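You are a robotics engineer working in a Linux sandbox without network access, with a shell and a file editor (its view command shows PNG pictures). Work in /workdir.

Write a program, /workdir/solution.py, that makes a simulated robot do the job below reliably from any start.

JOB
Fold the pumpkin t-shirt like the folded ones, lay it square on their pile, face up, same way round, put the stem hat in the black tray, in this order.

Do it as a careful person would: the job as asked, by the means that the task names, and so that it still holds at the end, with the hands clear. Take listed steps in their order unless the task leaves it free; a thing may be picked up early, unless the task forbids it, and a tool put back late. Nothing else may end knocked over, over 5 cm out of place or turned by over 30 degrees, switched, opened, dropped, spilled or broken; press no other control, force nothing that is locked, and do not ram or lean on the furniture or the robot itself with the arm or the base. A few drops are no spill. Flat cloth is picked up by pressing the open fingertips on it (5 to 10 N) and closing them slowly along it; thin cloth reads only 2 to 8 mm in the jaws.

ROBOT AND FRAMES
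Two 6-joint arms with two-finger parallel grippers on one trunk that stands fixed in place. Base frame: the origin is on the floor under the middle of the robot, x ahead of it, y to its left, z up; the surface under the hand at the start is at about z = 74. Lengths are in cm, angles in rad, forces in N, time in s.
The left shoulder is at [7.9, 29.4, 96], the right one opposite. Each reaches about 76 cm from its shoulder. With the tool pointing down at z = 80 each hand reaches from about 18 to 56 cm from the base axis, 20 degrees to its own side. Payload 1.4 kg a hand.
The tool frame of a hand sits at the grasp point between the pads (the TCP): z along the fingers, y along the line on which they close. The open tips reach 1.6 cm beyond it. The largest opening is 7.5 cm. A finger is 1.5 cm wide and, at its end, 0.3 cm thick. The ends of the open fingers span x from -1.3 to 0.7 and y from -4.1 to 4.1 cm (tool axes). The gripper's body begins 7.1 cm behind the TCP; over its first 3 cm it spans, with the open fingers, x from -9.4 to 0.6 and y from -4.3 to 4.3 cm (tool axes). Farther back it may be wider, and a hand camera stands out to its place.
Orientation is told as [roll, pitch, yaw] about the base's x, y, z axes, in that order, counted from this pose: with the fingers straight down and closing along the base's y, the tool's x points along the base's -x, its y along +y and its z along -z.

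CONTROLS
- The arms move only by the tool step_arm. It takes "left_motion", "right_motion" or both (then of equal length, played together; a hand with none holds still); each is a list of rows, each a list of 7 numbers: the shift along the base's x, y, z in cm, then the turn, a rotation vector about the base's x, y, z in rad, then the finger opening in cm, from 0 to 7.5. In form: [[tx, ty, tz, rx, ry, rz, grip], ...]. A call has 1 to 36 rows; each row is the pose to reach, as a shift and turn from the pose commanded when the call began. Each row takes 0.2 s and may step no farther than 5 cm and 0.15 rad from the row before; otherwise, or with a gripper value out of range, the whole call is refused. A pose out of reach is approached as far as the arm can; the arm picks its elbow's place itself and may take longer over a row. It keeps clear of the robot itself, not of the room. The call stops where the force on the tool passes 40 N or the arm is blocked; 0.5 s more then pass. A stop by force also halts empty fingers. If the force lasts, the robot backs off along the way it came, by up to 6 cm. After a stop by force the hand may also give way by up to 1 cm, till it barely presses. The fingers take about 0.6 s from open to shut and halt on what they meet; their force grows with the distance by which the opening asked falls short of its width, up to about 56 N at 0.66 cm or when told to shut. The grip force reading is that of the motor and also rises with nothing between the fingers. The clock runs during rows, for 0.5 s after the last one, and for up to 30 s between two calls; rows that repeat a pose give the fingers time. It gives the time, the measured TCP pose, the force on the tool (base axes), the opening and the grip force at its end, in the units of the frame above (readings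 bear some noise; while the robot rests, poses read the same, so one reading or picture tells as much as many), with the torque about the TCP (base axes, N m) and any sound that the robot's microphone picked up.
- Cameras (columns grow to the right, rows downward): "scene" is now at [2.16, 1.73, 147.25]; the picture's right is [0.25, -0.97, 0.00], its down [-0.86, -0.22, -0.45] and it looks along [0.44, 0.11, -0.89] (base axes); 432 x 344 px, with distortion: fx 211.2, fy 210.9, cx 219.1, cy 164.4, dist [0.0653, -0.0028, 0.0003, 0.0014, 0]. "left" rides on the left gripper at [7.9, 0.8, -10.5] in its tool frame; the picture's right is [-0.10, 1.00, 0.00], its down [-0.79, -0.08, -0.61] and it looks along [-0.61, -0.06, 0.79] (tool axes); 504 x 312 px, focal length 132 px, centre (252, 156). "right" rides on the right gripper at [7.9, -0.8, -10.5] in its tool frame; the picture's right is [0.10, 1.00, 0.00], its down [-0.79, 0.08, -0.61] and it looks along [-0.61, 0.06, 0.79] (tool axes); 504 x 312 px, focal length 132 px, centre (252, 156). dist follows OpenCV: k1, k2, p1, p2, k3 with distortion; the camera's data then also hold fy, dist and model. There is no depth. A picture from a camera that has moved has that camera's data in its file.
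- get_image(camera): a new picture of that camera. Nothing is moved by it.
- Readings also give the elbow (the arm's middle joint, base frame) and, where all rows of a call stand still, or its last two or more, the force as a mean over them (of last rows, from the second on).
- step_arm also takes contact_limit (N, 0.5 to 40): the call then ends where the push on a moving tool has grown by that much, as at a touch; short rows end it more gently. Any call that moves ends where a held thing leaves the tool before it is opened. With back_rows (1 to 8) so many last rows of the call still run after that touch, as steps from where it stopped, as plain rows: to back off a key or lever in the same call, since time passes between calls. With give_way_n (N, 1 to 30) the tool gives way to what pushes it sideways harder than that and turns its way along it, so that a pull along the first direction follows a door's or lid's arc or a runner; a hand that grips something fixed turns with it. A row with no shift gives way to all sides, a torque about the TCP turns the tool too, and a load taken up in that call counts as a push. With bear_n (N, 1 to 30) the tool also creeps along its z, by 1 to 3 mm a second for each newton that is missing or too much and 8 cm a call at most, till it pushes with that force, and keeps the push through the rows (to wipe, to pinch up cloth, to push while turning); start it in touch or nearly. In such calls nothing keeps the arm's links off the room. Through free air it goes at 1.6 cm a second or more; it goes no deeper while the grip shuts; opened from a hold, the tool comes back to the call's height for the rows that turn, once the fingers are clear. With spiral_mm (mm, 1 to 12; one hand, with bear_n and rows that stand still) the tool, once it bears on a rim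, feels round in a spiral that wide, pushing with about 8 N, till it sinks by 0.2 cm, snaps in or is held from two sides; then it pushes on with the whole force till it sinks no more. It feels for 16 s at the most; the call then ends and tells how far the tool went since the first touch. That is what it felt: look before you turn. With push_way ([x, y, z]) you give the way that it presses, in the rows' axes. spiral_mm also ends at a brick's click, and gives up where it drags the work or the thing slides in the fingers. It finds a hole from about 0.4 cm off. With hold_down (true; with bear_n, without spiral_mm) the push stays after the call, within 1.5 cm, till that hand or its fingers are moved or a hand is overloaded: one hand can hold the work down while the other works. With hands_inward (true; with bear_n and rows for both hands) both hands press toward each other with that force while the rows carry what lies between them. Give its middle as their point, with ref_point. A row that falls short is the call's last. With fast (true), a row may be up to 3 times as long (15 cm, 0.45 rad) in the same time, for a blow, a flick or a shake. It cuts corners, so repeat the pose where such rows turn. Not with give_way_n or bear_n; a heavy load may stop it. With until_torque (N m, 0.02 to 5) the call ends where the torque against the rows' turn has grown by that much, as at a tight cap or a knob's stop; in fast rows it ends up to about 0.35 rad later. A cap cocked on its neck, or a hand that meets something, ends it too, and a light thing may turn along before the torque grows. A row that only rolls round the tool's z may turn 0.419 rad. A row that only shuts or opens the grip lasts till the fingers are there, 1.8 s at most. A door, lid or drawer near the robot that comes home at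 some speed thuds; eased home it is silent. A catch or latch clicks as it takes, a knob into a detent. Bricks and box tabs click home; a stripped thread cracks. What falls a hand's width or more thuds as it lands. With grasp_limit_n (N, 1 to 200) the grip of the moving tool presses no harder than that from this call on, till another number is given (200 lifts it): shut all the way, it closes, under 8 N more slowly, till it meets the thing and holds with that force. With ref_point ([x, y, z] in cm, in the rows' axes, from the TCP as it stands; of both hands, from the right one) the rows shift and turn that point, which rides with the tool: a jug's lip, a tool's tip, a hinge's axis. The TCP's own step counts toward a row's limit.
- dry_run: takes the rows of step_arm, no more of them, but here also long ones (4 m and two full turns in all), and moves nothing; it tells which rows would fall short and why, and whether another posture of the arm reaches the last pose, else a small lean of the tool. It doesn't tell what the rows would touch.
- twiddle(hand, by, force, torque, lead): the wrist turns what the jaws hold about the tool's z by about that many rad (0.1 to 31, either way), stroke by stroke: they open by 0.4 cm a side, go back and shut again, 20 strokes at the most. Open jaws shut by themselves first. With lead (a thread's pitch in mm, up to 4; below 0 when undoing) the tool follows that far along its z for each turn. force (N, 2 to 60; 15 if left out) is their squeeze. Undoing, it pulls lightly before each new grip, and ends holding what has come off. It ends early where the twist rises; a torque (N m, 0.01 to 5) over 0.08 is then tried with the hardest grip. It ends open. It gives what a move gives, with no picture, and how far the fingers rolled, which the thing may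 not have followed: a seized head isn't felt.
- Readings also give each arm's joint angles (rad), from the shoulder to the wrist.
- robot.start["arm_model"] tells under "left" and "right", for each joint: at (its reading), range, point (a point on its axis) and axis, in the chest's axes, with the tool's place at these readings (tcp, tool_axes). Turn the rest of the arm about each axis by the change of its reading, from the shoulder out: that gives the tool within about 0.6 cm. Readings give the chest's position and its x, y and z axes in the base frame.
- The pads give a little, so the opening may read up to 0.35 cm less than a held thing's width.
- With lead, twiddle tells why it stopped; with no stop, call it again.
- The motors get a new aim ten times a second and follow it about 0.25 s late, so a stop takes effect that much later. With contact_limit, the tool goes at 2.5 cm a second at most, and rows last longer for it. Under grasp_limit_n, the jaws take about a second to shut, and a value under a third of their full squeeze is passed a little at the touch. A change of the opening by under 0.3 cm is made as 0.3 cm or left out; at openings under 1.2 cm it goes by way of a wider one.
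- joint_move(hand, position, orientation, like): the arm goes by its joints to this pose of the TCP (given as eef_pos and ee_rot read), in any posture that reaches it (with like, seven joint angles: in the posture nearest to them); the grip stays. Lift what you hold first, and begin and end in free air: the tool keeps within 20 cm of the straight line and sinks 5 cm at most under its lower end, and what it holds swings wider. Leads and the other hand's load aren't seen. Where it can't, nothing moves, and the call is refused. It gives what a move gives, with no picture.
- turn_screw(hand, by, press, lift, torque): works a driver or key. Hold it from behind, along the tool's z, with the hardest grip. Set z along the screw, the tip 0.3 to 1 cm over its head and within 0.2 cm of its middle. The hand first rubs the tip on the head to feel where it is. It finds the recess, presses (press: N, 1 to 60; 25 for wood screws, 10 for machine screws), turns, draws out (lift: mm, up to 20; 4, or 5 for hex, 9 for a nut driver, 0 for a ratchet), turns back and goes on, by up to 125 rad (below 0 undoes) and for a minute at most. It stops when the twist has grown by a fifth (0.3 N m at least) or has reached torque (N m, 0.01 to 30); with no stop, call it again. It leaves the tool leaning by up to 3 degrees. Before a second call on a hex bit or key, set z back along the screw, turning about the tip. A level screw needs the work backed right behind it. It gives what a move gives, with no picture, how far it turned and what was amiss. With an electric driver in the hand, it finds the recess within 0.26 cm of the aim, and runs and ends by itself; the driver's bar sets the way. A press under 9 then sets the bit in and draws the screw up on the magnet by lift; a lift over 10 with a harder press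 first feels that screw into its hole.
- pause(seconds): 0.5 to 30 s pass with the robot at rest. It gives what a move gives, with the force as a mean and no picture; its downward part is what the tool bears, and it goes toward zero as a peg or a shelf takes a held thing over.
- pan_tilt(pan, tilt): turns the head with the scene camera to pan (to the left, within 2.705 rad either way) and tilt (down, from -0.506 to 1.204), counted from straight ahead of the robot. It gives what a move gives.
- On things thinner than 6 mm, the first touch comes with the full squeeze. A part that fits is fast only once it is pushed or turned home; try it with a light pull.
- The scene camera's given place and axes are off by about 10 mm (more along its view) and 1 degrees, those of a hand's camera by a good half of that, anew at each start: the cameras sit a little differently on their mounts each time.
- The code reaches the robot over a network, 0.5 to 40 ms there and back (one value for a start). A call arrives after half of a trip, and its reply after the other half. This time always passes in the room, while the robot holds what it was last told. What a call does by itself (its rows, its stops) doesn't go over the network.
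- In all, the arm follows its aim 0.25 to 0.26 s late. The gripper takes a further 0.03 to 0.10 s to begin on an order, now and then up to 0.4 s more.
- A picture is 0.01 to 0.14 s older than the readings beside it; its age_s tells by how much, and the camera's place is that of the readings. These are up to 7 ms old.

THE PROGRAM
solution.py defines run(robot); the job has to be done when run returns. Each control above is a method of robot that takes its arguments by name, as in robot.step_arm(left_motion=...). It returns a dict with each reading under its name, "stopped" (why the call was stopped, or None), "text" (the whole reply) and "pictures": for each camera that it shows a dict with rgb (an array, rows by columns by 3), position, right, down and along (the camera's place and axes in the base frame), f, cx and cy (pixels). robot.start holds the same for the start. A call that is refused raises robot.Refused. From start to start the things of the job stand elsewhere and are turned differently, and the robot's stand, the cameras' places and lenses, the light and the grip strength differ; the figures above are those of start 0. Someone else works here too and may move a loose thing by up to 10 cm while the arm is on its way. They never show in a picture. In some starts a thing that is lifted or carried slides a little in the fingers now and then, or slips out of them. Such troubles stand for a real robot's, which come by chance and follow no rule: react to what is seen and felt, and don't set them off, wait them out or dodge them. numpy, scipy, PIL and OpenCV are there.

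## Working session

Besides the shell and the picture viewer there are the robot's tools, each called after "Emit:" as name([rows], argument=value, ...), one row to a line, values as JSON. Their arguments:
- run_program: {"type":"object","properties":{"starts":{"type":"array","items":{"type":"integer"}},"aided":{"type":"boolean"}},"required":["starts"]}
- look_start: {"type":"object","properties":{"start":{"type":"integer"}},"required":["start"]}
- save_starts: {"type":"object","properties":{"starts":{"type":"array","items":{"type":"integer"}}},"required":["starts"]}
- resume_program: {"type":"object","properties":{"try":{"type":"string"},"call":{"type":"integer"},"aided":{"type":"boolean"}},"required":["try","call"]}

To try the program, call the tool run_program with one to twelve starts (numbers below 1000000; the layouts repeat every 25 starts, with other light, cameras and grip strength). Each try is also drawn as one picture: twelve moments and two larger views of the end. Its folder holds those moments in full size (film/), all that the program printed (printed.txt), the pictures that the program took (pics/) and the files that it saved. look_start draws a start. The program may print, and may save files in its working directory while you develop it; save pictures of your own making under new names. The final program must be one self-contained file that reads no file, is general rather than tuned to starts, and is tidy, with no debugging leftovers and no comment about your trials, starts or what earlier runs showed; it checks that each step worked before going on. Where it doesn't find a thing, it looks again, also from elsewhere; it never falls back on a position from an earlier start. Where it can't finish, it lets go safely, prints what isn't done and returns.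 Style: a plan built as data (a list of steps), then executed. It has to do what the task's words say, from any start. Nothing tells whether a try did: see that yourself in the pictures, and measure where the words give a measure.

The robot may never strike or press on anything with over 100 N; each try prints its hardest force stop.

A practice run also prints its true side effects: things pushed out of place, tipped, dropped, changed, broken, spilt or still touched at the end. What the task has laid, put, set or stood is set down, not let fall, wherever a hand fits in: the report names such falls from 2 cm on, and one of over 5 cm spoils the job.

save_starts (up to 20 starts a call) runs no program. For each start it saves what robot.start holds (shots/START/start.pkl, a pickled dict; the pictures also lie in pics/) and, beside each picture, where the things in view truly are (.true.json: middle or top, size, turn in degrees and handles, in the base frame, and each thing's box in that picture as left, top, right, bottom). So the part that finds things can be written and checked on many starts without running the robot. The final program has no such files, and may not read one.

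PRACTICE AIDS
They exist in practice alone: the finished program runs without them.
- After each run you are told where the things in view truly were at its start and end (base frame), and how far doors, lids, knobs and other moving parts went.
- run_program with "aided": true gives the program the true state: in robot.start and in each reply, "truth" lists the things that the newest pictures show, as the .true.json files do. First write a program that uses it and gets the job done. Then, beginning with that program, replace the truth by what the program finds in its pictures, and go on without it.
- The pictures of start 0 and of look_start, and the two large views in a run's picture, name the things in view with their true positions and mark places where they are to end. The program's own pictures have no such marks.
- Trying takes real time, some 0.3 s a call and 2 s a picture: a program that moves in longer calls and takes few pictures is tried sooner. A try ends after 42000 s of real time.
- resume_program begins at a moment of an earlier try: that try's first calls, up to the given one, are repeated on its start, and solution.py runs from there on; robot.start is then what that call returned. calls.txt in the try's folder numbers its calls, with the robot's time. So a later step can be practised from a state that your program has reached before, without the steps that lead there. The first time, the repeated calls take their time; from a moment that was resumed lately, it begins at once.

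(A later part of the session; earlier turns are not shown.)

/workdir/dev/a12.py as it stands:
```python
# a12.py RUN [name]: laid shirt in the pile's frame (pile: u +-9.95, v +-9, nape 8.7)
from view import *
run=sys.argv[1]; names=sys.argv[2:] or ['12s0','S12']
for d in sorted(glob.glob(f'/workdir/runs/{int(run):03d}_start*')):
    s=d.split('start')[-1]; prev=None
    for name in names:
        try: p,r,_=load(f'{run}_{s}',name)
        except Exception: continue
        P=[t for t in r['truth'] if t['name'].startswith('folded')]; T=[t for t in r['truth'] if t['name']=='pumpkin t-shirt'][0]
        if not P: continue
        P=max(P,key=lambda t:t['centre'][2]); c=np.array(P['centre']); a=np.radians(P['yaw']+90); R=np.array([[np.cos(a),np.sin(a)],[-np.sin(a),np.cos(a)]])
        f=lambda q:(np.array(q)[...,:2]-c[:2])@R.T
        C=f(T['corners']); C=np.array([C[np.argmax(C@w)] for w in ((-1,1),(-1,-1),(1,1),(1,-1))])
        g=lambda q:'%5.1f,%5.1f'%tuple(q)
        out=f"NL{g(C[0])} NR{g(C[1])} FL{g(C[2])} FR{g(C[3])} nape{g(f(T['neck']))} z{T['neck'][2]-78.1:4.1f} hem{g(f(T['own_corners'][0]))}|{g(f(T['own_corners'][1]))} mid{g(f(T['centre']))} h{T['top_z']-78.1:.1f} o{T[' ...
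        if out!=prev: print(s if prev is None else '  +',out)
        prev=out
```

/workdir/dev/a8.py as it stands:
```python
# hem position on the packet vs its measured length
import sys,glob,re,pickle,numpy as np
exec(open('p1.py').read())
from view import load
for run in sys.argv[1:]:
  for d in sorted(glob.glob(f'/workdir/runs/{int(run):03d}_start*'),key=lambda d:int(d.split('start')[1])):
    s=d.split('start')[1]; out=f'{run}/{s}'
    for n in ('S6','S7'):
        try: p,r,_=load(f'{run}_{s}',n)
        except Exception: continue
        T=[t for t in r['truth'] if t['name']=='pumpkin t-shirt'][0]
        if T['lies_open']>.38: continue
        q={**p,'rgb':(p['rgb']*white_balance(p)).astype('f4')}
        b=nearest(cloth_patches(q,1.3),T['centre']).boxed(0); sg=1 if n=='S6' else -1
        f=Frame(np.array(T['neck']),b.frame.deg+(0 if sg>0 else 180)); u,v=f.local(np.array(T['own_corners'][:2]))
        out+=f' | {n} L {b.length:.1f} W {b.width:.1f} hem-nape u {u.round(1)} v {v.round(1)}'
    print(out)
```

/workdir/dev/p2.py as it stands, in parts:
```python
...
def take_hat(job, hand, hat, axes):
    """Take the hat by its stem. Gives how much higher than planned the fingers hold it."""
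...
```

Emit:
run_program(starts=[175,176,177,178,179,180,181,182,183,184,185,186], aided=true)

```text
start 175: the program ran to its end; ended at 243 s after 192 calls; force stops 0; side effects: none; picture: runs/029_start175/film.png
truly, at the start (base frame, cm): pumpkin t-shirt middle [39.7, 18.5, 74.2], its own corners (two of the hem, then the upper outer ends) [[19.2, 3.4, 74.2], [19.2, 33.6, 74.3], [49.8, 41.5, 74.3], [49.8, -4.5, 74.3]], the middle of its top edge [57.7, 18.5, 74.2], 100% lying open; stem hat middle [62.2, -5.8, 76.3], turned 137.0 degrees; tray top [47.7, -21.5, 74.4], turned -90.0 degrees; folded pumpkin t-shirt middle [28.5, -16.6, 77.0], turned -89.0 degrees; folded pumpkin t-shirt middle [29.2, -17.2, 75.0], turned -91.0 degrees; black tray middle [47.7, -21.5, 74.9], turned -90.0 degrees; blue plug middle [40.2, 49.6, 74.7], turned 90.0 degrees
truly, at the end (base frame, cm): pumpkin t-shirt middle [27.9, -16.3, 79.4], its own corners (two of the hem, then the upper outer ends) [[35.8, -8.6, 79.4], [35.4, -21.6, 79.2], [30.8, -12.6, 79.6], [26.8, -19.9, 79.3]], the middle of its top edge [36.7, -15.7, 78.8], 27% lying open; stem hat middle [49.7, -20.6, 76.7], turned 169.0 degrees; tray top [47.7, -21.5, 74.4], turned -90.0 degrees; blue plug middle [40.2, 49.6, 74.7], turned 90.0 degrees; yellow plug middle [44.2, 56.6, 74.7], turned 90.0 degrees; red plug middle [48.2, 49.3, 74.7], turned 90.0 degrees; black plug middle [36.2, 70.3, 74.7], turned 90.0 degrees; folded pumpkin t-shirt middle [28.5, -16.6, 77.0], turned -89.0 degrees; folded pumpkin t-shirt middle [29.2, -17.2, 75.0], turned -91.0 degrees; black tray middle [47.7, -21.5, 74.9], turned -90.0 degrees; red tie bar middle [55.7, -63.8, 75.2], turned 0.0 degrees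; black lead middle [35.5, 84.6, 74.6]

start 176: the program ran to its end; ended at 243 s after 187 calls; force stops 0; side effects: none; picture: runs/029_start176/film.png
truly, at the start (base frame, cm): pumpkin t-shirt middle [41.1, 25.0, 74.2], its own corners (two of the hem, then the upper outer ends) [[20.3, 10.3, 74.2], [20.8, 40.4, 74.3], [51.5, 47.9, 74.3], [50.8, 1.8, 74.3]], the middle of its top edge [59.1, 24.7, 74.2], 100% lying open; stem hat middle [57.7, 2.3, 76.3], turned -64.0 degrees; tray top [47.7, -16.5, 74.4], turned -90.0 degrees; folded pumpkin t-shirt middle [28.0, -11.1, 77.0], turned -90.0 degrees; folded pumpkin t-shirt middle [28.6, -11.7, 75.0], turned -93.0 degrees; black tray middle [47.7, -16.5, 74.9], turned -90.0 degrees; blue plug middle [40.2, 54.6, 74.7], turned 90.0 degrees; red plug middle [48.2, 54.3, 74.7], turned 90.0 degrees; yellow plug middle [44.2, 61.6, 74.7], turned 90.0 degrees
truly, at the end (base frame, cm): pumpkin t-shirt middle [27.6, -10.3, 79.5], its own corners (two of the hem, then the upper outer ends) [[36.8, -6.4, 80.5], [34.4, -16.3, 78.8], [29.3, -6.6, 80.3], [29.1, -11.8, 78.5]], the middle of its top edge [36.6, -10.7, 78.9], 25% lying open; stem hat middle [48.5, -15.9, 76.7], turned -51.0 degrees; tray top [47.7, -16.5, 74.4], turned -90.0 degrees; blue plug middle [40.2, 54.6, 74.7], turned 90.0 degrees; yellow plug middle [44.2, 61.6, 74.7], turned 90.0 degrees; red plug middle [48.2, 54.3, 74.7], turned 90.0 degrees; black plug middle [36.2, 75.3, 74.7], turned 90.0 degrees; folded pumpkin t-shirt middle [28.0, -11.1, 77.0], turned -90.0 degrees; folded pumpkin t-shirt middle [28.6, -11.7, 75.0], turned -93.0 degrees; red tie bar middle [55.7, -58.8, 75.2], turned 0.0 degrees; blue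 eye lever middle [56.5, -63.5, 75.3], turned 0.0 degrees; black tray middle [47.7, -16.5, 74.9], turned -90.0 degrees

start 177: the program ran to its end; ended at 268 s after 207 calls; force stops 0; side effects: none; picture: runs/029_start177/film.png
truly, at the start (base frame, cm): pumpkin t-shirt middle [38.0, 15.1, 74.2], its own corners (two of the hem, then the upper outer ends) [[18.2, -0.8, 74.2], [16.8, 29.3, 74.3], [47.1, 38.6, 74.3], [49.1, -7.4, 74.3]], the middle of its top edge [56.0, 15.9, 74.2], 100% lying open; stem hat middle [56.0, -11.6, 76.3], turned -92.0 degrees; tray top [47.7, -26.5, 74.4], turned -90.0 degrees; folded pumpkin t-shirt middle [28.5, -21.6, 77.0], turned -89.0 degrees; folded pumpkin t-shirt middle [29.2, -22.2, 75.0], turned -91.0 degrees; black tray middle [47.7, -26.5, 74.9], turned -90.0 degrees; blue plug middle [40.2, 44.6, 74.7], turned 90.0 degrees; red plug middle [48.2, 44.3, 74.7], turned 90.0 degrees
truly, at the end (base frame, cm): pumpkin t-shirt middle [27.4, -22.7, 79.4], its own corners (two of the hem, then the upper outer ends) [[34.5, -17.4, 79.0], [34.9, -23.7, 78.7], [30.1, -18.0, 79.6], [28.6, -27.5, 79.1]], the middle of its top edge [36.4, -22.3, 78.9], 25% lying open; stem hat middle [48.1, -26.7, 76.7], turned -107.0 degrees; tray top [47.7, -26.5, 74.4], turned -90.0 degrees; folded pumpkin t-shirt middle [28.5, -21.6, 77.0], turned -89.0 degrees; blue plug middle [40.2, 44.6, 74.7], turned 90.0 degrees; folded pumpkin t-shirt middle [29.2, -22.2, 75.0], turned -91.0 degrees; black plug middle [36.2, 65.3, 74.7], turned 90.0 degrees; yellow plug middle [44.2, 51.6, 74.7], turned 90.0 degrees; red plug middle [48.2, 44.3, 74.7], turned 90.0 degrees; black tray middle [47.7, -26.5, 74.9],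 turned -90.0 degrees; black lead middle [35.5, 79.6, 74.6]

start 178: the program ran to its end; ended at 229 s after 181 calls; force stops 0; side effects: none; picture: runs/029_start178/film.png
truly, at the start (base frame, cm): pumpkin t-shirt middle [43.6, 9.3, 74.2], its own corners (two of the hem, then the upper outer ends) [[23.3, -6.0, 74.2], [22.9, 24.1, 74.3], [53.4, 32.4, 74.3], [54.0, -13.6, 74.3]], the middle of its top edge [61.6, 9.5, 74.2], 100% lying open; stem hat middle [60.7, -19.6, 76.3], turned -112.0 degrees; tray top [52.7, -31.5, 74.4], turned -90.0 degrees; folded pumpkin t-shirt middle [33.3, -25.8, 77.0], turned -90.0 degrees; folded pumpkin t-shirt middle [33.9, -26.4, 75.0], turned -92.0 degrees; black tray middle [52.7, -31.5, 74.9], turned -90.0 degrees; blue plug middle [45.2, 39.6, 74.7], turned 90.0 degrees; red plug middle [53.2, 39.3, 74.7], turned 90.0 degrees
truly, at the end (base frame, cm): pumpkin t-shirt middle [32.7, -25.9, 79.3], its own corners (two of the hem, then the upper outer ends) [[39.5, -22.3, 78.9], [39.1, -30.5, 78.5], [35.5, -22.4, 79.2], [35.7, -28.4, 78.7]], the middle of its top edge [42.4, -25.8, 78.2], 27% lying open; stem hat middle [52.4, -30.9, 76.7], turned -73.0 degrees; tray top [52.7, -31.5, 74.4], turned -90.0 degrees; folded pumpkin t-shirt middle [33.3, -25.8, 77.0], turned -90.0 degrees; folded pumpkin t-shirt middle [33.9, -26.4, 75.0], turned -92.0 degrees; black plug middle [41.2, 60.3, 74.7], turned 90.0 degrees; blue plug middle [45.2, 39.6, 74.7], turned 90.0 degrees; yellow plug middle [49.2, 46.6, 74.7], turned 90.0 degrees; red plug middle [53.2, 39.3, 74.7], turned 90.0 degrees; black lead middle [40.5, 74.6, 74.6]; black tray middle [52.7, -31.5, 74.9], turned -90.0 degrees

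start 179: the program ran to its end; ended at 249 s after 191 calls; force stops 0; side effects: none; picture: runs/029_start179/film.png
truly, at the start (base frame, cm): pumpkin t-shirt middle [40.0, 9.7, 74.2], its own corners (two of the hem, then the upper outer ends) [[19.6, -5.5, 74.2], [19.4, 24.6, 74.2], [49.9, 32.8, 74.3], [50.2, -13.2, 74.3]], the middle of its top edge [58.0, 9.8, 74.2], 100% lying open; stem hat middle [55.1, -15.7, 76.3], turned -140.0 degrees; tray top [47.7, -31.5, 74.4], turned -90.0 degrees; folded pumpkin t-shirt middle [28.1, -23.9, 77.0], turned -92.0 degrees; folded pumpkin t-shirt middle [28.7, -24.6, 75.0], turned -94.0 degrees; black tray middle [47.7, -31.5, 74.9], turned -90.0 degrees; blue plug middle [40.2, 39.6, 74.7], turned 90.0 degrees
truly, at the end (base frame, cm): pumpkin t-shirt middle [27.9, -22.9, 79.4], its own corners (two of the hem, then the upper outer ends) [[38.0, -16.8, 78.9], [35.2, -26.8, 79.2], [31.2, -18.0, 79.7], [30.2, -28.5, 79.5]], the middle of its top edge [37.1, -24.8, 78.8], 26% lying open; stem hat middle [48.2, -31.7, 76.7], turned -159.0 degrees; tray top [47.7, -31.5, 74.4], turned -90.0 degrees; black plug middle [36.2, 60.3, 74.7], turned 90.0 degrees; blue plug middle [40.2, 39.6, 74.7], turned 90.0 degrees; folded pumpkin t-shirt middle [28.1, -23.9, 77.0], turned -92.0 degrees; yellow plug middle [44.2, 46.6, 74.7], turned 90.0 degrees; folded pumpkin t-shirt middle [28.7, -24.6, 75.0], turned -94.0 degrees; red plug middle [48.2, 39.3, 74.7], turned 90.0 degrees; black lead middle [35.5, 74.6, 74.6]; black tray middle [47.7, -31.5, 74.9], turned -90.0 degrees

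start 180: the program ran to its end; ended at 223 s after 179 calls; force stops 0; side effects: none; picture: runs/029_start180/film.png
truly, at the start (base frame, cm): pumpkin t-shirt middle [38.0, 20.1, 74.2], its own corners (two of the hem, then the upper outer ends) [[18.2, 4.1, 74.2], [16.8, 34.2, 74.2], [46.9, 43.6, 74.3], [49.2, -2.4, 74.3]], the middle of its top edge [56.0, 21.0, 74.2], 100% lying open; stem hat middle [52.9, -11.2, 76.3], turned -96.0 degrees; tray top [47.7, -21.5, 74.4], turned -90.0 degrees; red tie bar middle [55.7, -63.8, 75.2], turned 0.0 degrees; folded pumpkin t-shirt middle [27.6, -14.7, 77.0], turned -89.0 degrees; blue eye lever middle [56.5, -68.5, 75.3], turned 0.0 degrees; folded pumpkin t-shirt middle [28.3, -15.4, 75.0], turned -92.0 degrees; blue eye lever middle [56.5, -73.5, 75.3], turned 0.0 degrees; black tray middle [47.7, -21.5, 74.9], turned -90.0 degrees; eyeball middle [65.7, -65.8, 75.7], turned -125.0 degrees; eyeball middle [65.7, -73.0, 75.7], turned -65.0 degrees
truly, at the end (base frame, cm): pumpkin t-shirt middle [26.5, -14.2, 79.4], its own corners (two of the hem, then the upper outer ends) [[34.2, -7.0, 79.1], [31.7, -20.7, 78.6], [29.1, -10.4, 79.0], [28.7, -18.1, 78.6]], the middle of its top edge [35.9, -13.3, 78.2], 27% lying open; stem hat middle [48.3, -21.3, 76.7], turned -108.0 degrees; tray top [47.7, -21.5, 74.4], turned -90.0 degrees; blue plug middle [40.2, 49.6, 74.7], turned 90.0 degrees; yellow plug middle [44.2, 56.6, 74.7], turned 90.0 degrees; red plug middle [48.2, 49.3, 74.7], turned 90.0 degrees; folded pumpkin t-shirt middle [27.6, -14.7, 77.0], turned -89.0 degrees; folded pumpkin t-shirt middle [28.3, -15.4, 75.0], turned -92.0 degrees; black tray middle [47.7, -21.5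, 74.9], turned -90.0 degrees; red tie bar middle [55.7, -63.8, 75.2], turned 0.0 degrees; black lead middle [35.5, 84.6, 74.6]

start 181: the program ran to its end; ended at 226 s after 183 calls; force stops 0; side effects: none; picture: runs/029_start181/film.png
truly, at the start (base frame, cm): pumpkin t-shirt middle [42.7, 19.8, 74.2], its own corners (two of the hem, then the upper outer ends) [[21.7, 5.3, 74.2], [22.6, 35.4, 74.3], [53.5, 42.5, 74.3], [52.1, -3.5, 74.3]], the middle of its top edge [60.7, 19.3, 74.2], 100% lying open; stem hat middle [58.6, -9.2, 76.3], turned -106.0 degrees; tray top [52.7, -21.5, 74.4], turned -90.0 degrees; folded pumpkin t-shirt middle [33.1, -16.1, 77.0], turned -88.0 degrees; folded pumpkin t-shirt middle [33.8, -16.7, 75.0], turned -90.0 degrees; black tray middle [52.7, -21.5, 74.9], turned -90.0 degrees; blue plug middle [45.2, 49.6, 74.7], turned 90.0 degrees
truly, at the end (base frame, cm): pumpkin t-shirt middle [31.4, -16.3, 79.3], its own corners (two of the hem, then the upper outer ends) [[40.1, -10.8, 79.3], [39.2, -23.2, 78.6], [33.4, -12.4, 80.0], [34.3, -17.0, 78.7]], the middle of its top edge [41.0, -15.0, 78.6], 29% lying open; stem hat middle [53.4, -20.8, 76.7], turned -97.0 degrees; tray top [52.7, -21.5, 74.4], turned -90.0 degrees; blue plug middle [45.2, 49.6, 74.7], turned 90.0 degrees; yellow plug middle [49.2, 56.6, 74.7], turned 90.0 degrees; folded pumpkin t-shirt middle [33.1, -16.1, 77.0], turned -88.0 degrees; black plug middle [41.2, 70.3, 74.7], turned 90.0 degrees; folded pumpkin t-shirt middle [33.8, -16.7, 75.0], turned -90.0 degrees; red plug middle [53.2, 49.3, 74.7], turned 90.0 degrees; black tray middle [52.7, -21.5, 74.9], turned -90.0 degrees

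start 182: the program ran to its end; ended at 255 s after 200 calls; force stops 0; side effects: none; picture: runs/029_start182/film.png
truly, at the start (base frame, cm): pumpkin t-shirt middle [39.7, 23.5, 74.2], its own corners (two of the hem, then the upper outer ends) [[19.2, 8.4, 74.2], [19.2, 38.6, 74.3], [49.8, 46.5, 74.3], [49.8, 0.5, 74.3]], the middle of its top edge [57.7, 23.5, 74.2], 100% lying open; stem hat middle [52.7, -5.8, 76.3], turned -72.0 degrees; tray top [47.7, -16.5, 74.4], turned -90.0 degrees; folded pumpkin t-shirt middle [28.2, -11.6, 77.0], turned -87.0 degrees; folded pumpkin t-shirt middle [28.9, -12.2, 75.0], turned -89.0 degrees; red tie bar middle [55.7, -58.8, 75.2], turned 0.0 degrees; black tray middle [47.7, -16.5, 74.9], turned -90.0 degrees; blue eye lever middle [56.5, -63.5, 75.3], turned 0.0 degrees
truly, at the end (base frame, cm): pumpkin t-shirt middle [27.6, -11.4, 79.3], its own corners (two of the hem, then the upper outer ends) [[36.7, -7.7, 78.8], [34.6, -16.5, 78.8], [29.5, -9.2, 79.0], [28.0, -14.5, 78.7]], the middle of its top edge [36.3, -11.1, 78.6], 27% lying open; stem hat middle [48.4, -16.1, 76.7], turned -83.0 degrees; tray top [47.7, -16.5, 74.4], turned -90.0 degrees; blue plug middle [40.2, 54.6, 74.7], turned 90.0 degrees; yellow plug middle [44.2, 61.6, 74.7], turned 90.0 degrees; red plug middle [48.2, 54.3, 74.7], turned 90.0 degrees; black plug middle [36.2, 75.3, 74.7], turned 90.0 degrees; folded pumpkin t-shirt middle [28.2, -11.6, 77.0], turned -87.0 degrees; folded pumpkin t-shirt middle [28.9, -12.2, 75.0], turned -89.0 degrees; red tie bar middle [55.7, -58.8, 75.2], turned 0.0 degrees; black tray middle [47.7, -16.5, 74.9], turned -90.0 degrees; blue eye lever middle [56.5, -63.5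, 75.3], turned 0.0 degrees

start 183: the program ran to its end; ended at 243 s after 184 calls; force stops 0; side effects: none; picture: runs/029_start183/film.png
truly, at the start (base frame, cm): pumpkin t-shirt middle [44.3, 14.6, 74.2], its own corners (two of the hem, then the upper outer ends) [[24.4, -1.3, 74.2], [23.2, 28.8, 74.3], [53.5, 38.0, 74.3], [55.3, -8.0, 74.3]], the middle of its top edge [62.3, 15.3, 74.2], 100% lying open; stem hat middle [60.3, -15.6, 76.3], turned 111.0 degrees; tray top [52.7, -26.5, 74.4], turned -90.0 degrees; folded pumpkin t-shirt middle [33.4, -19.4, 77.0], turned -85.0 degrees; folded pumpkin t-shirt middle [34.1, -19.8, 75.0], turned -87.0 degrees; red tie bar middle [60.7, -68.8, 75.2], turned 0.0 degrees; black tray middle [52.7, -26.5, 74.9], turned -90.0 degrees; blue eye lever middle [61.5, -73.5, 75.3], turned 0.0 degrees; blue plug middle [45.2, 44.6, 74.7], turned 90.0 degrees; blue eye lever middle [61.5, -78.5, 75.3], turned 0.0 degrees
truly, at the end (base frame, cm): pumpkin t-shirt middle [30.7, -19.2, 79.3], its own corners (two of the hem, then the upper outer ends) [[37.5, -14.5, 79.0], [38.0, -24.1, 78.5], [33.7, -15.2, 78.7], [27.4, -18.9, 78.5]], the middle of its top edge [40.8, -18.4, 78.9], 27% lying open; stem hat middle [53.2, -26.5, 76.7], turned 102.0 degrees; tray top [52.7, -26.5, 74.4], turned -90.0 degrees; blue plug middle [45.2, 44.6, 74.7], turned 90.0 degrees; black plug middle [41.2, 65.3, 74.7], turned 90.0 degrees; folded pumpkin t-shirt middle [33.4, -19.4, 77.0], turned -85.0 degrees; yellow plug middle [49.2, 51.6, 74.7], turned 90.0 degrees; folded pumpkin t-shirt middle [34.1, -19.8, 75.0], turned -87.0 degrees; red plug middle [53.2, 44.3, 74.7], turned 90.0 degrees; black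 tray middle [52.7, -26.5, 74.9], turned -90.0 degrees

start 184: the program ran to its end; ended at 216 s after 172 calls; force stops 0; side effects: none; picture: runs/029_start184/film.png
truly, at the start (base frame, cm): pumpkin t-shirt middle [37.7, 25.2, 74.2], its own corners (two of the hem, then the upper outer ends) [[17.7, 9.5, 74.2], [16.7, 39.6, 74.2], [47.0, 48.6, 74.3], [48.5, 2.5, 74.3]], the middle of its top edge [55.7, 25.8, 74.2], 100% lying open; stem hat middle [55.5, 1.6, 76.3], turned 169.0 degrees; tray top [47.7, -16.5, 74.4], turned -90.0 degrees; folded pumpkin t-shirt middle [28.2, -9.8, 77.0], turned -89.0 degrees; folded pumpkin t-shirt middle [28.8, -10.5, 75.0], turned -92.0 degrees; black tray middle [47.7, -16.5, 74.9], turned -90.0 degrees; blue plug middle [40.2, 54.6, 74.7], turned 90.0 degrees; red plug middle [48.2, 54.3, 74.7], turned 90.0 degrees
truly, at the end (base frame, cm): pumpkin t-shirt middle [25.6, -10.7, 79.8], its own corners (two of the hem, then the upper outer ends) [[24.9, -4.1, 78.7], [32.0, -12.9, 78.6], [27.2, -4.7, 79.0], [30.2, -13.9, 79.5]], the middle of its top edge [35.0, -9.9, 78.8], 23% lying open; stem hat middle [47.9, -15.3, 76.7], turned 171.0 degrees; tray top [47.7, -16.5, 74.4], turned -90.0 degrees; blue plug middle [40.2, 54.6, 74.7], turned 90.0 degrees; yellow plug middle [44.2, 61.6, 74.7], turned 90.0 degrees; red plug middle [48.2, 54.3, 74.7], turned 90.0 degrees; black plug middle [36.2, 75.3, 74.7], turned 90.0 degrees; folded pumpkin t-shirt middle [28.2, -9.8, 77.0], turned -90.0 degrees; folded pumpkin t-shirt middle [28.8, -10.5, 75.0], turned -92.0 degrees; red tie bar middle [55.7, -58.8, 75.2], turned 0.0 degrees; black tray middle [47.7, -16.5, 74.9], turned -90.0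 degrees

start 185: the program ran to its end; ended at 227 s after 175 calls; force stops 0; side effects: none; picture: runs/029_start185/film.png
truly, at the start (base frame, cm): pumpkin t-shirt middle [47.3, 14.7, 74.2], its own corners (two of the hem, then the upper outer ends) [[26.2, 0.4, 74.2], [27.4, 30.5, 74.2], [58.2, 37.3, 74.3], [56.5, -8.7, 74.3]], the middle of its top edge [65.3, 14.0, 74.2], 100% lying open; stem hat middle [56.9, -14.4, 76.3], turned -6.0 degrees; tray top [52.7, -26.5, 74.4], turned -90.0 degrees; folded pumpkin t-shirt middle [32.7, -19.5, 77.0], turned -89.0 degrees; folded pumpkin t-shirt middle [33.4, -20.2, 75.0], turned -92.0 degrees; black tray middle [52.7, -26.5, 74.9], turned -90.0 degrees; blue plug middle [45.2, 44.6, 74.7], turned 90.0 degrees
truly, at the end (base frame, cm): pumpkin t-shirt middle [29.6, -19.6, 79.7], its own corners (two of the hem, then the upper outer ends) [[37.6, -17.0, 78.9], [34.1, -21.5, 78.5], [33.6, -15.7, 79.6], [32.6, -19.5, 79.9]], the middle of its top edge [39.7, -18.3, 78.2], 24% lying open; stem hat middle [54.6, -26.2, 76.7], turned -14.0 degrees; tray top [52.7, -26.5, 74.4], turned -90.0 degrees; blue plug middle [45.2, 44.6, 74.7], turned 90.0 degrees; black plug middle [41.2, 65.3, 74.7], turned 90.0 degrees; folded pumpkin t-shirt middle [32.7, -19.5, 77.0], turned -89.0 degrees; yellow plug middle [49.2, 51.6, 74.7], turned 90.0 degrees; folded pumpkin t-shirt middle [33.4, -20.2, 75.0], turned -92.0 degrees; red plug middle [53.2, 44.3, 74.7], turned 90.0 degrees; black lead middle [40.5, 79.6, 74.6]; black tray middle [52.7, -26.5, 74.9], turned -90.0 degrees

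start 186: the program ran to its end; ended at 229 s after 186 calls; force stops 0; side effects: none; picture: runs/029_start186/film.png
truly, at the start (base frame, cm): pumpkin t-shirt middle [40.7, 10.6, 74.2], its own corners (two of the hem, then the upper outer ends) [[20.2, -4.5, 74.2], [20.1, 25.6, 74.2], [50.7, 33.7, 74.3], [50.9, -12.4, 74.3]], the middle of its top edge [58.7, 10.7, 74.2], 100% lying open; stem hat middle [63.7, -19.2, 76.3], turned 158.0 degrees; tray top [52.7, -31.5, 74.4], turned -90.0 degrees; folded pumpkin t-shirt middle [32.9, -23.2, 77.0], turned -85.0 degrees; folded pumpkin t-shirt middle [33.6, -23.7, 75.0], turned -88.0 degrees; black tray middle [52.7, -31.5, 74.9], turned -90.0 degrees; blue plug middle [45.2, 39.6, 74.7], turned 90.0 degrees; red plug middle [53.2, 39.3, 74.7], turned 90.0 degrees
truly, at the end (base frame, cm): pumpkin t-shirt middle [31.0, -23.1, 79.2], its own corners (two of the hem, then the upper outer ends) [[38.9, -16.4, 79.2], [38.2, -27.3, 79.1], [33.9, -19.8, 79.0], [31.8, -25.2, 78.7]], the middle of its top edge [40.7, -22.7, 78.5], 30% lying open; stem hat middle [53.0, -31.7, 76.7], turned 171.0 degrees; tray top [52.7, -31.5, 74.4], turned -90.0 degrees; folded pumpkin t-shirt middle [32.9, -23.3, 77.0], turned -85.0 degrees; black plug middle [41.2, 60.3, 74.7], turned 90.0 degrees; folded pumpkin t-shirt middle [33.6, -23.7, 75.0], turned -88.0 degrees; blue plug middle [45.2, 39.6, 74.7], turned 90.0 degrees; yellow plug middle [49.2, 46.6, 74.7], turned 90.0 degrees; red plug middle [53.2, 39.3, 74.7], turned 90.0 degrees; black tray middle [52.7, -31.5, 74.9], turned -90.0 degrees
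```

```bash
cd /workdir/dev; python3 a12.py 29; for s in $(seq 175 186); do echo $s $(grep "match_face\|PRINT" ../runs/029_start$s/log.txt | sed 's/  > match_face//' | tr '\n' '|'); done; K=12 python3 fin.py 4 29/175-186
```

```text
175 NL -7.6,  9.7 NR -9.0, -7.4 FL  7.6, 10.0 FR  8.6, -7.3 nape  8.0,  1.1 z 1.2 hem  6.9,  7.4|  6.7, -5.0 mid -0.7,  0.5 h4.5 o0.27
  + NL -7.5,  9.7 NR -9.0, -7.4 FL  7.6, 10.7 FR  8.9, -7.5 nape  8.2,  0.8 z 0.7 hem  7.4,  7.9|  6.8, -5.1 mid -0.6,  0.3 h4.1 o0.27
176 NL -6.2, 10.9 NR -8.2, -6.0 FL  8.9,  9.1 FR  7.6, -7.2 nape  9.3,  1.1 z 1.4 hem  8.8,  4.9|  6.6, -5.0 mid  0.1,  1.7 h4.1 o0.26
  + NL -7.1,  9.6 NR -8.3, -6.4 FL  9.0,  8.6 FR  7.8, -7.3 nape  8.6,  0.4 z 0.8 hem  8.8,  4.7|  6.4, -5.2 mid -0.4,  0.8 h3.9 o0.25
177 NL -8.4,  6.1 NR -8.0,-10.7 FL  6.3,  7.3 FR  8.0, -7.9 nape  7.9, -0.8 z 1.3 hem  5.9,  3.8|  6.5, -2.1 mid -1.0, -1.3 h4.6 o0.24
  + NL -8.3,  6.3 NR -8.6,-10.2 FL  6.7,  7.6 FR  7.7, -8.5 nape  7.9, -0.8 z 0.8 hem  6.1,  4.1|  6.4, -2.2 mid -1.1, -1.1 h3.8 o0.25
178 NL -8.7,  8.3 NR -8.6, -8.9 FL  7.9,  9.1 FR  9.2, -7.7 nape  9.8,  0.7 z 0.1 hem  6.4,  3.6|  6.0, -4.7 mid -0.4,  0.0 h3.5 o0.27
  + NL -8.9,  8.3 NR -8.7, -8.9 FL  7.7,  8.9 FR  8.5, -8.0 nape  9.1,  0.0 z 0.1 hem  6.2,  3.5|  5.8, -4.7 mid -0.6, -0.1 h3.6 o0.27
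179 NL -7.9,  9.1 NR -8.8, -5.8 FL  9.0, 10.3 FR  8.0, -7.9 nape  9.3, -0.3 z 1.6 hem  9.9,  7.4|  7.1, -2.5 mid -0.0,  1.4 h3.8 o0.26
  + NL -8.1,  8.5 NR -8.9, -6.2 FL  8.5, 10.4 FR  8.0, -8.2 nape  9.0, -0.6 z 0.7 hem  9.6,  7.4|  7.2, -2.7 mid -0.2,  1.0 h3.7 o0.26
180 NL -6.5, 10.0 NR -8.8, -6.8 FL  7.7,  9.9 FR  7.7, -7.1 nape  8.7,  1.8 z 0.1 hem  6.9,  7.6|  4.0, -6.0 mid -0.8,  0.8 h4.3 o0.27
  + NL -6.8,  9.7 NR -9.0, -6.9 FL  7.4, 10.0 FR  7.5, -7.7 nape  8.3,  1.3 z 0.1 hem  6.7,  7.6|  4.0, -6.1 mid -1.1,  0.5 h4.2 o0.27
181 NL -9.9,  9.0 NR -9.8, -9.7 FL  7.8,  8.1 FR  6.7, -9.7 nape  7.9,  0.8 z 0.5 hem  7.2,  5.1|  5.8, -7.3 mid -1.7, -0.1 h3.7 o0.29
182 NL -6.8, 11.1 NR -7.3, -6.9 FL  9.7,  8.9 FR  8.9, -6.6 nape  9.8,  2.2 z 0.4 hem  9.2,  5.0|  7.2, -3.7 mid  0.5,  1.7 h4.0 o0.26
  + NL -7.4, 10.3 NR -8.9, -7.8 FL  9.6,  7.8 FR  7.1, -8.8 nape  8.1,  0.1 z 0.5 hem  8.7,  3.4|  6.1, -5.2 mid -0.6,  0.2 h3.9 o0.27
183 NL-11.4,  8.1 NR-10.8, -8.1 FL  5.8,  8.0 FR  6.8, -8.0 nape  6.9,  0.8 z 1.0 hem  4.3,  4.5|  3.9, -4.9 mid -3.1,  0.6 h4.3 o0.27
  + NL-10.8,  8.2 NR-10.8, -8.0 FL  5.9,  8.2 FR  7.0, -8.4 nape  7.5,  0.4 z 0.8 hem  4.5,  4.5|  4.2, -5.1 mid -2.7,  0.4 h3.9 o0.27
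184 NL -8.6,  6.0 NR -9.8,-10.0 FL  4.5,  8.0 FR  6.5, -6.9 nape  6.2, -0.5 z 1.0 hem -3.1,  5.5|  3.6, -3.5 mid -2.9, -1.3 h4.8 o0.23
  + NL -8.4,  6.3 NR -9.5, -9.5 FL  5.3,  8.6 FR  6.9, -6.4 nape  6.8, -0.1 z 0.7 hem -3.3,  5.7|  3.8, -3.1 mid -2.6, -0.9 h4.4 o0.23
185 NL-11.9,  6.1 NR -8.5, -8.6 FL  5.5,  7.7 FR  7.3, -7.2 nape  7.2,  1.5 z 0.1 hem  4.9,  2.6|  1.4, -2.0 mid -3.0, -0.0 h4.1 o0.25
  + NL-11.9,  6.4 NR -8.7, -8.3 FL  5.7,  7.4 FR  6.9, -7.7 nape  7.0,  1.1 z 0.1 hem  4.9,  2.4|  1.4, -2.0 mid -3.1, -0.0 h4.1 o0.24
186 NL -9.5, 10.1 NR -9.1, -8.9 FL  7.2,  9.3 FR  7.2, -8.2 nape  7.9,  0.2 z 0.7 hem  6.5,  6.4|  4.9, -4.2 mid -1.9,  0.5 h3.5 o0.3
  + NL -9.4, 10.2 NR -9.3, -8.9 FL  7.3,  9.4 FR  7.2, -8.6 nape  7.8, -0.1 z 0.4 hem  6.6,  6.4|  4.9, -4.4 mid -1.9,  0.4 h3.4 o0.3
175 shift [-0.95 1.44] turn -1.0 q0.96| shift [-0.78 1.16] turn -3.0 q0.97|
176 shift [0.21 2.19] turn -4.0 q0.98| shift [-0.06 1.2 ] turn -7.0 q0.93| shift [-0.1 0.86] turn -2.0 q0.91|
177 shift [-0.25 -1.05] turn 8.0 q0.97| shift [-0.38 -0.72] turn 6.0 q0.98| shift [-0.25 -0.92] turn 3.0 q0.97|
178 shift [0.98 0.3 ] turn 4.0 q0.96| shift [0.29 0.25] turn 3.0 q0.94|
179 shift [0.52 1.41] turn -8.0 q0.97| shift [0.26 0.58] turn -5.0 q0.94|
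180 shift [0.05 1.57] turn -2.0 q0.98| shift [-0.1 0.87] turn -8.0 q0.93| shift [-0.35 0.86] turn -7.0 q0.92|
181 shift [-0.9 0.17] turn -1.0 q0.95|
182 shift [1.16 2.62] turn -5.0 q0.98| shift [-0.06 0.49] turn -7.0 q0.91| shift [-0.06 0.71] turn -9.0 q0.91| shift [0.04 0.58] turn -8.0 q0.91|
183 shift [-1.8 0.7] turn 3.0 q0.97| shift [-1.02 0.44] turn -2.0 q0.98|
184 shift [-1.1 -1.27] turn 3.0 q0.98| shift [-0.56 -0.55] turn 3.0 q0.95|
185 shift [-0.45 0.25] turn 5.0 q0.98| shift [-0.51 0.44] turn 3.0 q0.96|
186 shift [-0.69 1.09] turn 4.0 q0.98| shift [-0.97 0.98] turn 4.0 q0.98|
```

View /workdir/v/o.png

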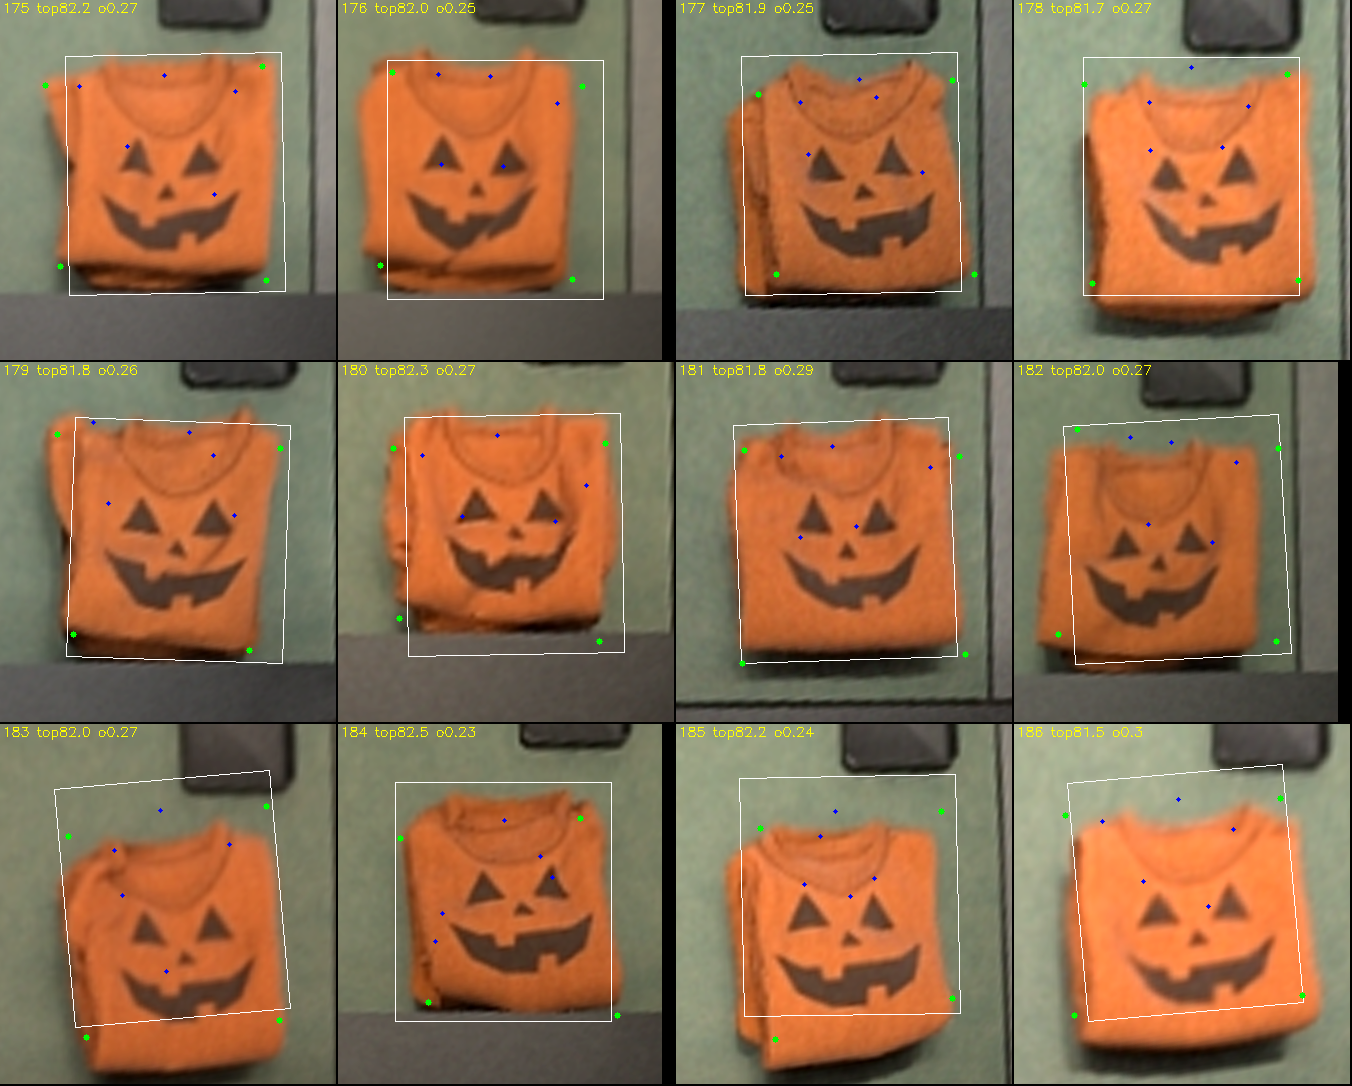

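```bash
cd /workdir/dev
for s in $(seq 175 186); do echo $s $(grep "after.*box" ../runs/029_start$s/log.txt | sed -n '2,3p' | sed 's/.*box//' | tr '\n' '|') hat-shuts $(grep -c "take_hat.*o[01]\.[0-9]*/[1-9]" ../runs/029_start$s/log.txt) arrive $(grep -c arrive ../runs/029_start$s/log.txt) $(grep "take_hat.*o[01]\.[0-9]*/[1-9]" ../runs/029_start$s/log.txt | sed 's/.* o/o/' | tr '\n' ' '); done; python3 a1.py 29; python3 a8.py 29;  K=5 python3 sv.py 12 29/S3,S6,S7,S8/175-186
```

```text
175 [43.6 16.56] 19.0 [20.82 17.1 1. ]| [43.85 16.77] 4.0 [20.82 17.13 1. ]| hat-shuts 2 arrive 1 o1.18/11 o0.88/13
176 [42.37 23.63] -3.0 [21.02 17.72 1. ]| [42.37 23.63] -3.0 [21.02 17.72 1. ]| hat-shuts 2 arrive 1 o1.19/10 o1.08/21
177 [42.54 11.05] 31.0 [21.3 17.11 1. ]| [43.32 11.34] 7.0 [21.35 17.12 1. ]| hat-shuts 2 arrive 3 o1.12/12 o0.82/15
178 [42.35 4.49] -1.0 [21.13 18. 1. ]| [42.35 4.49] -1.0 [21.13 18. 1. ]| hat-shuts 2 arrive 5 o0.76/19 o0.76/19
179 [42.11 7.06] 18.0 [21.34 16.78 0.98]| [42. 7.63] 0.0 [21.35 16.93 0.98]| hat-shuts 2 arrive 1 o1.17/11 o0.86/13
180 [44.25 16.69] 0.0 [21.88 17.84 1. ]| [44.25 16.69] 0.0 [21.88 17.84 1. ]| hat-shuts 2 arrive 1 o1.76/13 o1.54/9
181 [43.31 16.06] 45.0 [20.83 18.05 1. ]| [45.18 16.18] 5.0 [20.85 17.64 0.98]| hat-shuts 0 arrive 1
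182 [41.23 23.62] 4.0 [20.55 17.53 1. ]| [41.23 23.62] 4.0 [20.55 17.53 1. ]| hat-shuts 2 arrive 2 o1.09/12 o0.79/19
183 [39.6 12.46] 16.0 [20.94 16.67 0.99]| [39.75 12.62] 0.0 [20.83 16.41 1. ]| hat-shuts 2 arrive 1 o1.58/11 o1.33/11
184 [41.17 18.22] -2.0 [20.5 15.9 1. ]| [41.17 18.22] -2.0 [20.5 15.9 1. ]| hat-shuts 2 arrive 1 o1.64/11 o1.36/10
185 [39.1 11.46] 31.0 [20.77 15.8 1. ]| [39.04 11.53] 7.0 [21.11 15.64 0.99]| hat-shuts 2 arrive 1 o1.52/10 o1.25/12
186 [41.51 5.79] 3.0 [21.1 18.67 1. ]| [41.51 5.79] 3.0 [21.1 18.67 1. ]| hat-shuts 2 arrive 5 o1.18/9 o0.93/10
175 w[18.  18.  17.8] hem v[-5.2  7.2] tipL[31.6 -3.1] tipR[28.9  5.2] top77.6 |l o0.22 in0.4 d[ 1.6 21.8  4.4] n1 |l o0.2 in-0.5 d[ 0.  21.9  3. ] n3
176 w[17.8 18.2 18.8] hem v[-4.5  5.9] tipL[31.1 -4.2] tipR[30.5  2.7] top76.6 |l o0.24 in0.7 d[ 1.5 21.6  3.8] n2 |l o0.38 in-0.1 d[ 0.  21.9  3.1] n2
177 w[17.3 17.3 17.5] hem v[-4.5  6. ] tipL[31.7 -3.9] tipR[29.   5.4] top77.0 |l o0.2 in1.3 d[ 1.7 21.8  4.9] n1 |l o0.2 in0.4 d[ 0.  21.9  2.9] n1
178 w[17.1 18.2 19.1] hem v[-3.8  6. ] tipL[31.2 -2.6] tipR[29.5  2. ] top77.3 |l o0.2 in0.9 d[ 1.6 21.9  4.5] n1 |r o0.22 in2.5 d[-0.9 20.4  4.7] n1
179 w[17.  17.  16.8] hem v[-2.5  5.5] tipL[31.4 -4.9] tipR[31.3  5.7] top77.2 |l o0.26 in1.4 d[ 1.6 21.8  5.2] n2 |r o0.29 in1.4 d[-0.8 20.2  5.6] n2
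180 w[18.2 18.3 18.5] hem v[-5.1  7. ] tipL[31.3 -3.8] tipR[29.7  4.7] top76.5 |l o0.22 in0.7 d[ 1.7 21.7  4.6] n2 |l o0.19 in0.7 d[ 0.4 21.9  4.1] n1
181 w[19.  18.8 18.5] hem v[-6.2  6.6] tipL[30.6 -3.7] tipR[29.8  0.5] top77.8 |l o0.24 in0.2 d[ 1.6 21.5  4.6] n1 |l o0.16 in-0.5 d[-0.1 21.9  1.9] n3
182 w[17.8 18.3 18.6] hem v[-4.3  5.9] tipL[31.8 -2.9] tipR[30.4  4.3] top76.6 |l o0.2 in0.4 d[ 1.7 21.6  3.9] n2 |l o0.26 in0.1 d[ 0.  22.1  3.6] n3
183 w[17.  17.1 18.3] hem v[-3.4  6.3] tipL[31.3 -3.4] tipR[25.6 -0.3] top78.6 |l o0.23 in1.4 d[ 1.5 21.7  4.6] n2 |l o0.13 in0.6 d[ 0.3 21.7  3.3] n1
184 w[15.5 16.3 16.8] hem v[-4.6  4.1] tipL[30.6 -5.8] tipR[31.4  4.7] top76.5 |l o0.23 in1.5 d[ 1.5 21.5  4.3] n1 |l o0.23 in1.2 d[ 0.6 22.   4.7] n1
185 w[15.3 16.  16.3] hem v[-2.2  4.8] tipL[31.6 -4. ] tipR[30.6  0. ] top78.1 |l o0.16 in1.2 d[ 2.2 21.4  5.5] n2 |l o0.12 in1.7 d[ 0.2 21.9  4.8] n4
186 w[19.6 20.1 19.9] hem v[-6.5  5.7] tipL[30.9 -2.8] tipR[28.5  1.3] top77.3 |l o0.26 in0.8 d[ 1.3 21.7  5.2] n3 |r o0.22 in2.2 d[-1.  20.5  4.7] n1
29/175 | S6 L 19.6 W 17.2 hem-nape u [-2.9 -5.1] v [-5.3  7.5] | S7 L 20.8 W 17.2 hem-nape u [-2.7 -4.6] v [-5.6  7.2]
29/176 | S6 L 19.9 W 18.4 hem-nape u [-2.6 -4. ] v [-4.2  7. ] | S7 L 20.9 W 17.7 hem-nape u [-2.3 -4.1] v [-4.   6.8]
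29/177 | S6 L 20.0 W 17.3 hem-nape u [-3.9 -5.3] v [-5.   4.5] | S7 L 21.3 W 17.2 hem-nape u [-3.6 -4.9] v [-4.7  4.3]
29/178 | S6 L 20.4 W 18.0 hem-nape u [-4.9 -5.6] v [-3.2  5.4] | S7 L 21.1 W 18.0 hem-nape u [-4.6 -5.3] v [-3.5  5.4]
29/179 | S6 L 20.0 W 16.6 hem-nape u [-5.8 -4.2] v [-7.2  3.6] | S7 L 21.4 W 16.8 hem-nape u [-3.9 -4. ] v [-7.6  3.5]
29/180 | S6 L 20.8 W 17.6 hem-nape u [-3.6 -6.2] v [-5.9  6.6] | S7 L 21.9 W 17.9 hem-nape u [-3.9 -5.6] v [-6.   6.9]
29/181 | S6 L 20.2 W 18.1 hem-nape u [-4.5 -3.7] v [-4.6  8. ] | S7 L 21.0 W 18.0 hem-nape u [-4.3 -4.2] v [-5.8  7.2]
29/182 | S6 L 19.4 W 17.7 hem-nape u [-3.2 -4.6] v [-3.9  5.8] | S7 L 20.8 W 17.4 hem-nape u [-3.  -4.4] v [-3.6  5.9]
29/183 | S6 L 20.1 W 16.7 hem-nape u [-5.3 -6. ] v [-4.   5.8] | S7 L 21.1 W 16.6 hem-nape u [-4.7 -5.5] v [-4.   5.7]
29/184 | S6 L 19.7 W 15.9 hem-nape u [-3.7 -6. ] v [-5.8  3.6] | S7 L 20.6 W 15.9 hem-nape u [-3.9 -5.2] v [-6.4  3.4]
29/185 | S6 L 20.1 W 15.9 hem-nape u [-4.7 -5.5] v [-3.6  3.7] | S7 L 20.8 W 15.9 hem-nape u [-4.5 -5.2] v [-3.3  3.2]
29/186 | S6 L 20.1 W 18.8 hem-nape u [-3.3 -5.1] v [-5.4  5.7] | S7 L 21.1 W 18.8 hem-nape u [-2.9 -4.7] v [-5.4  5.4]
```

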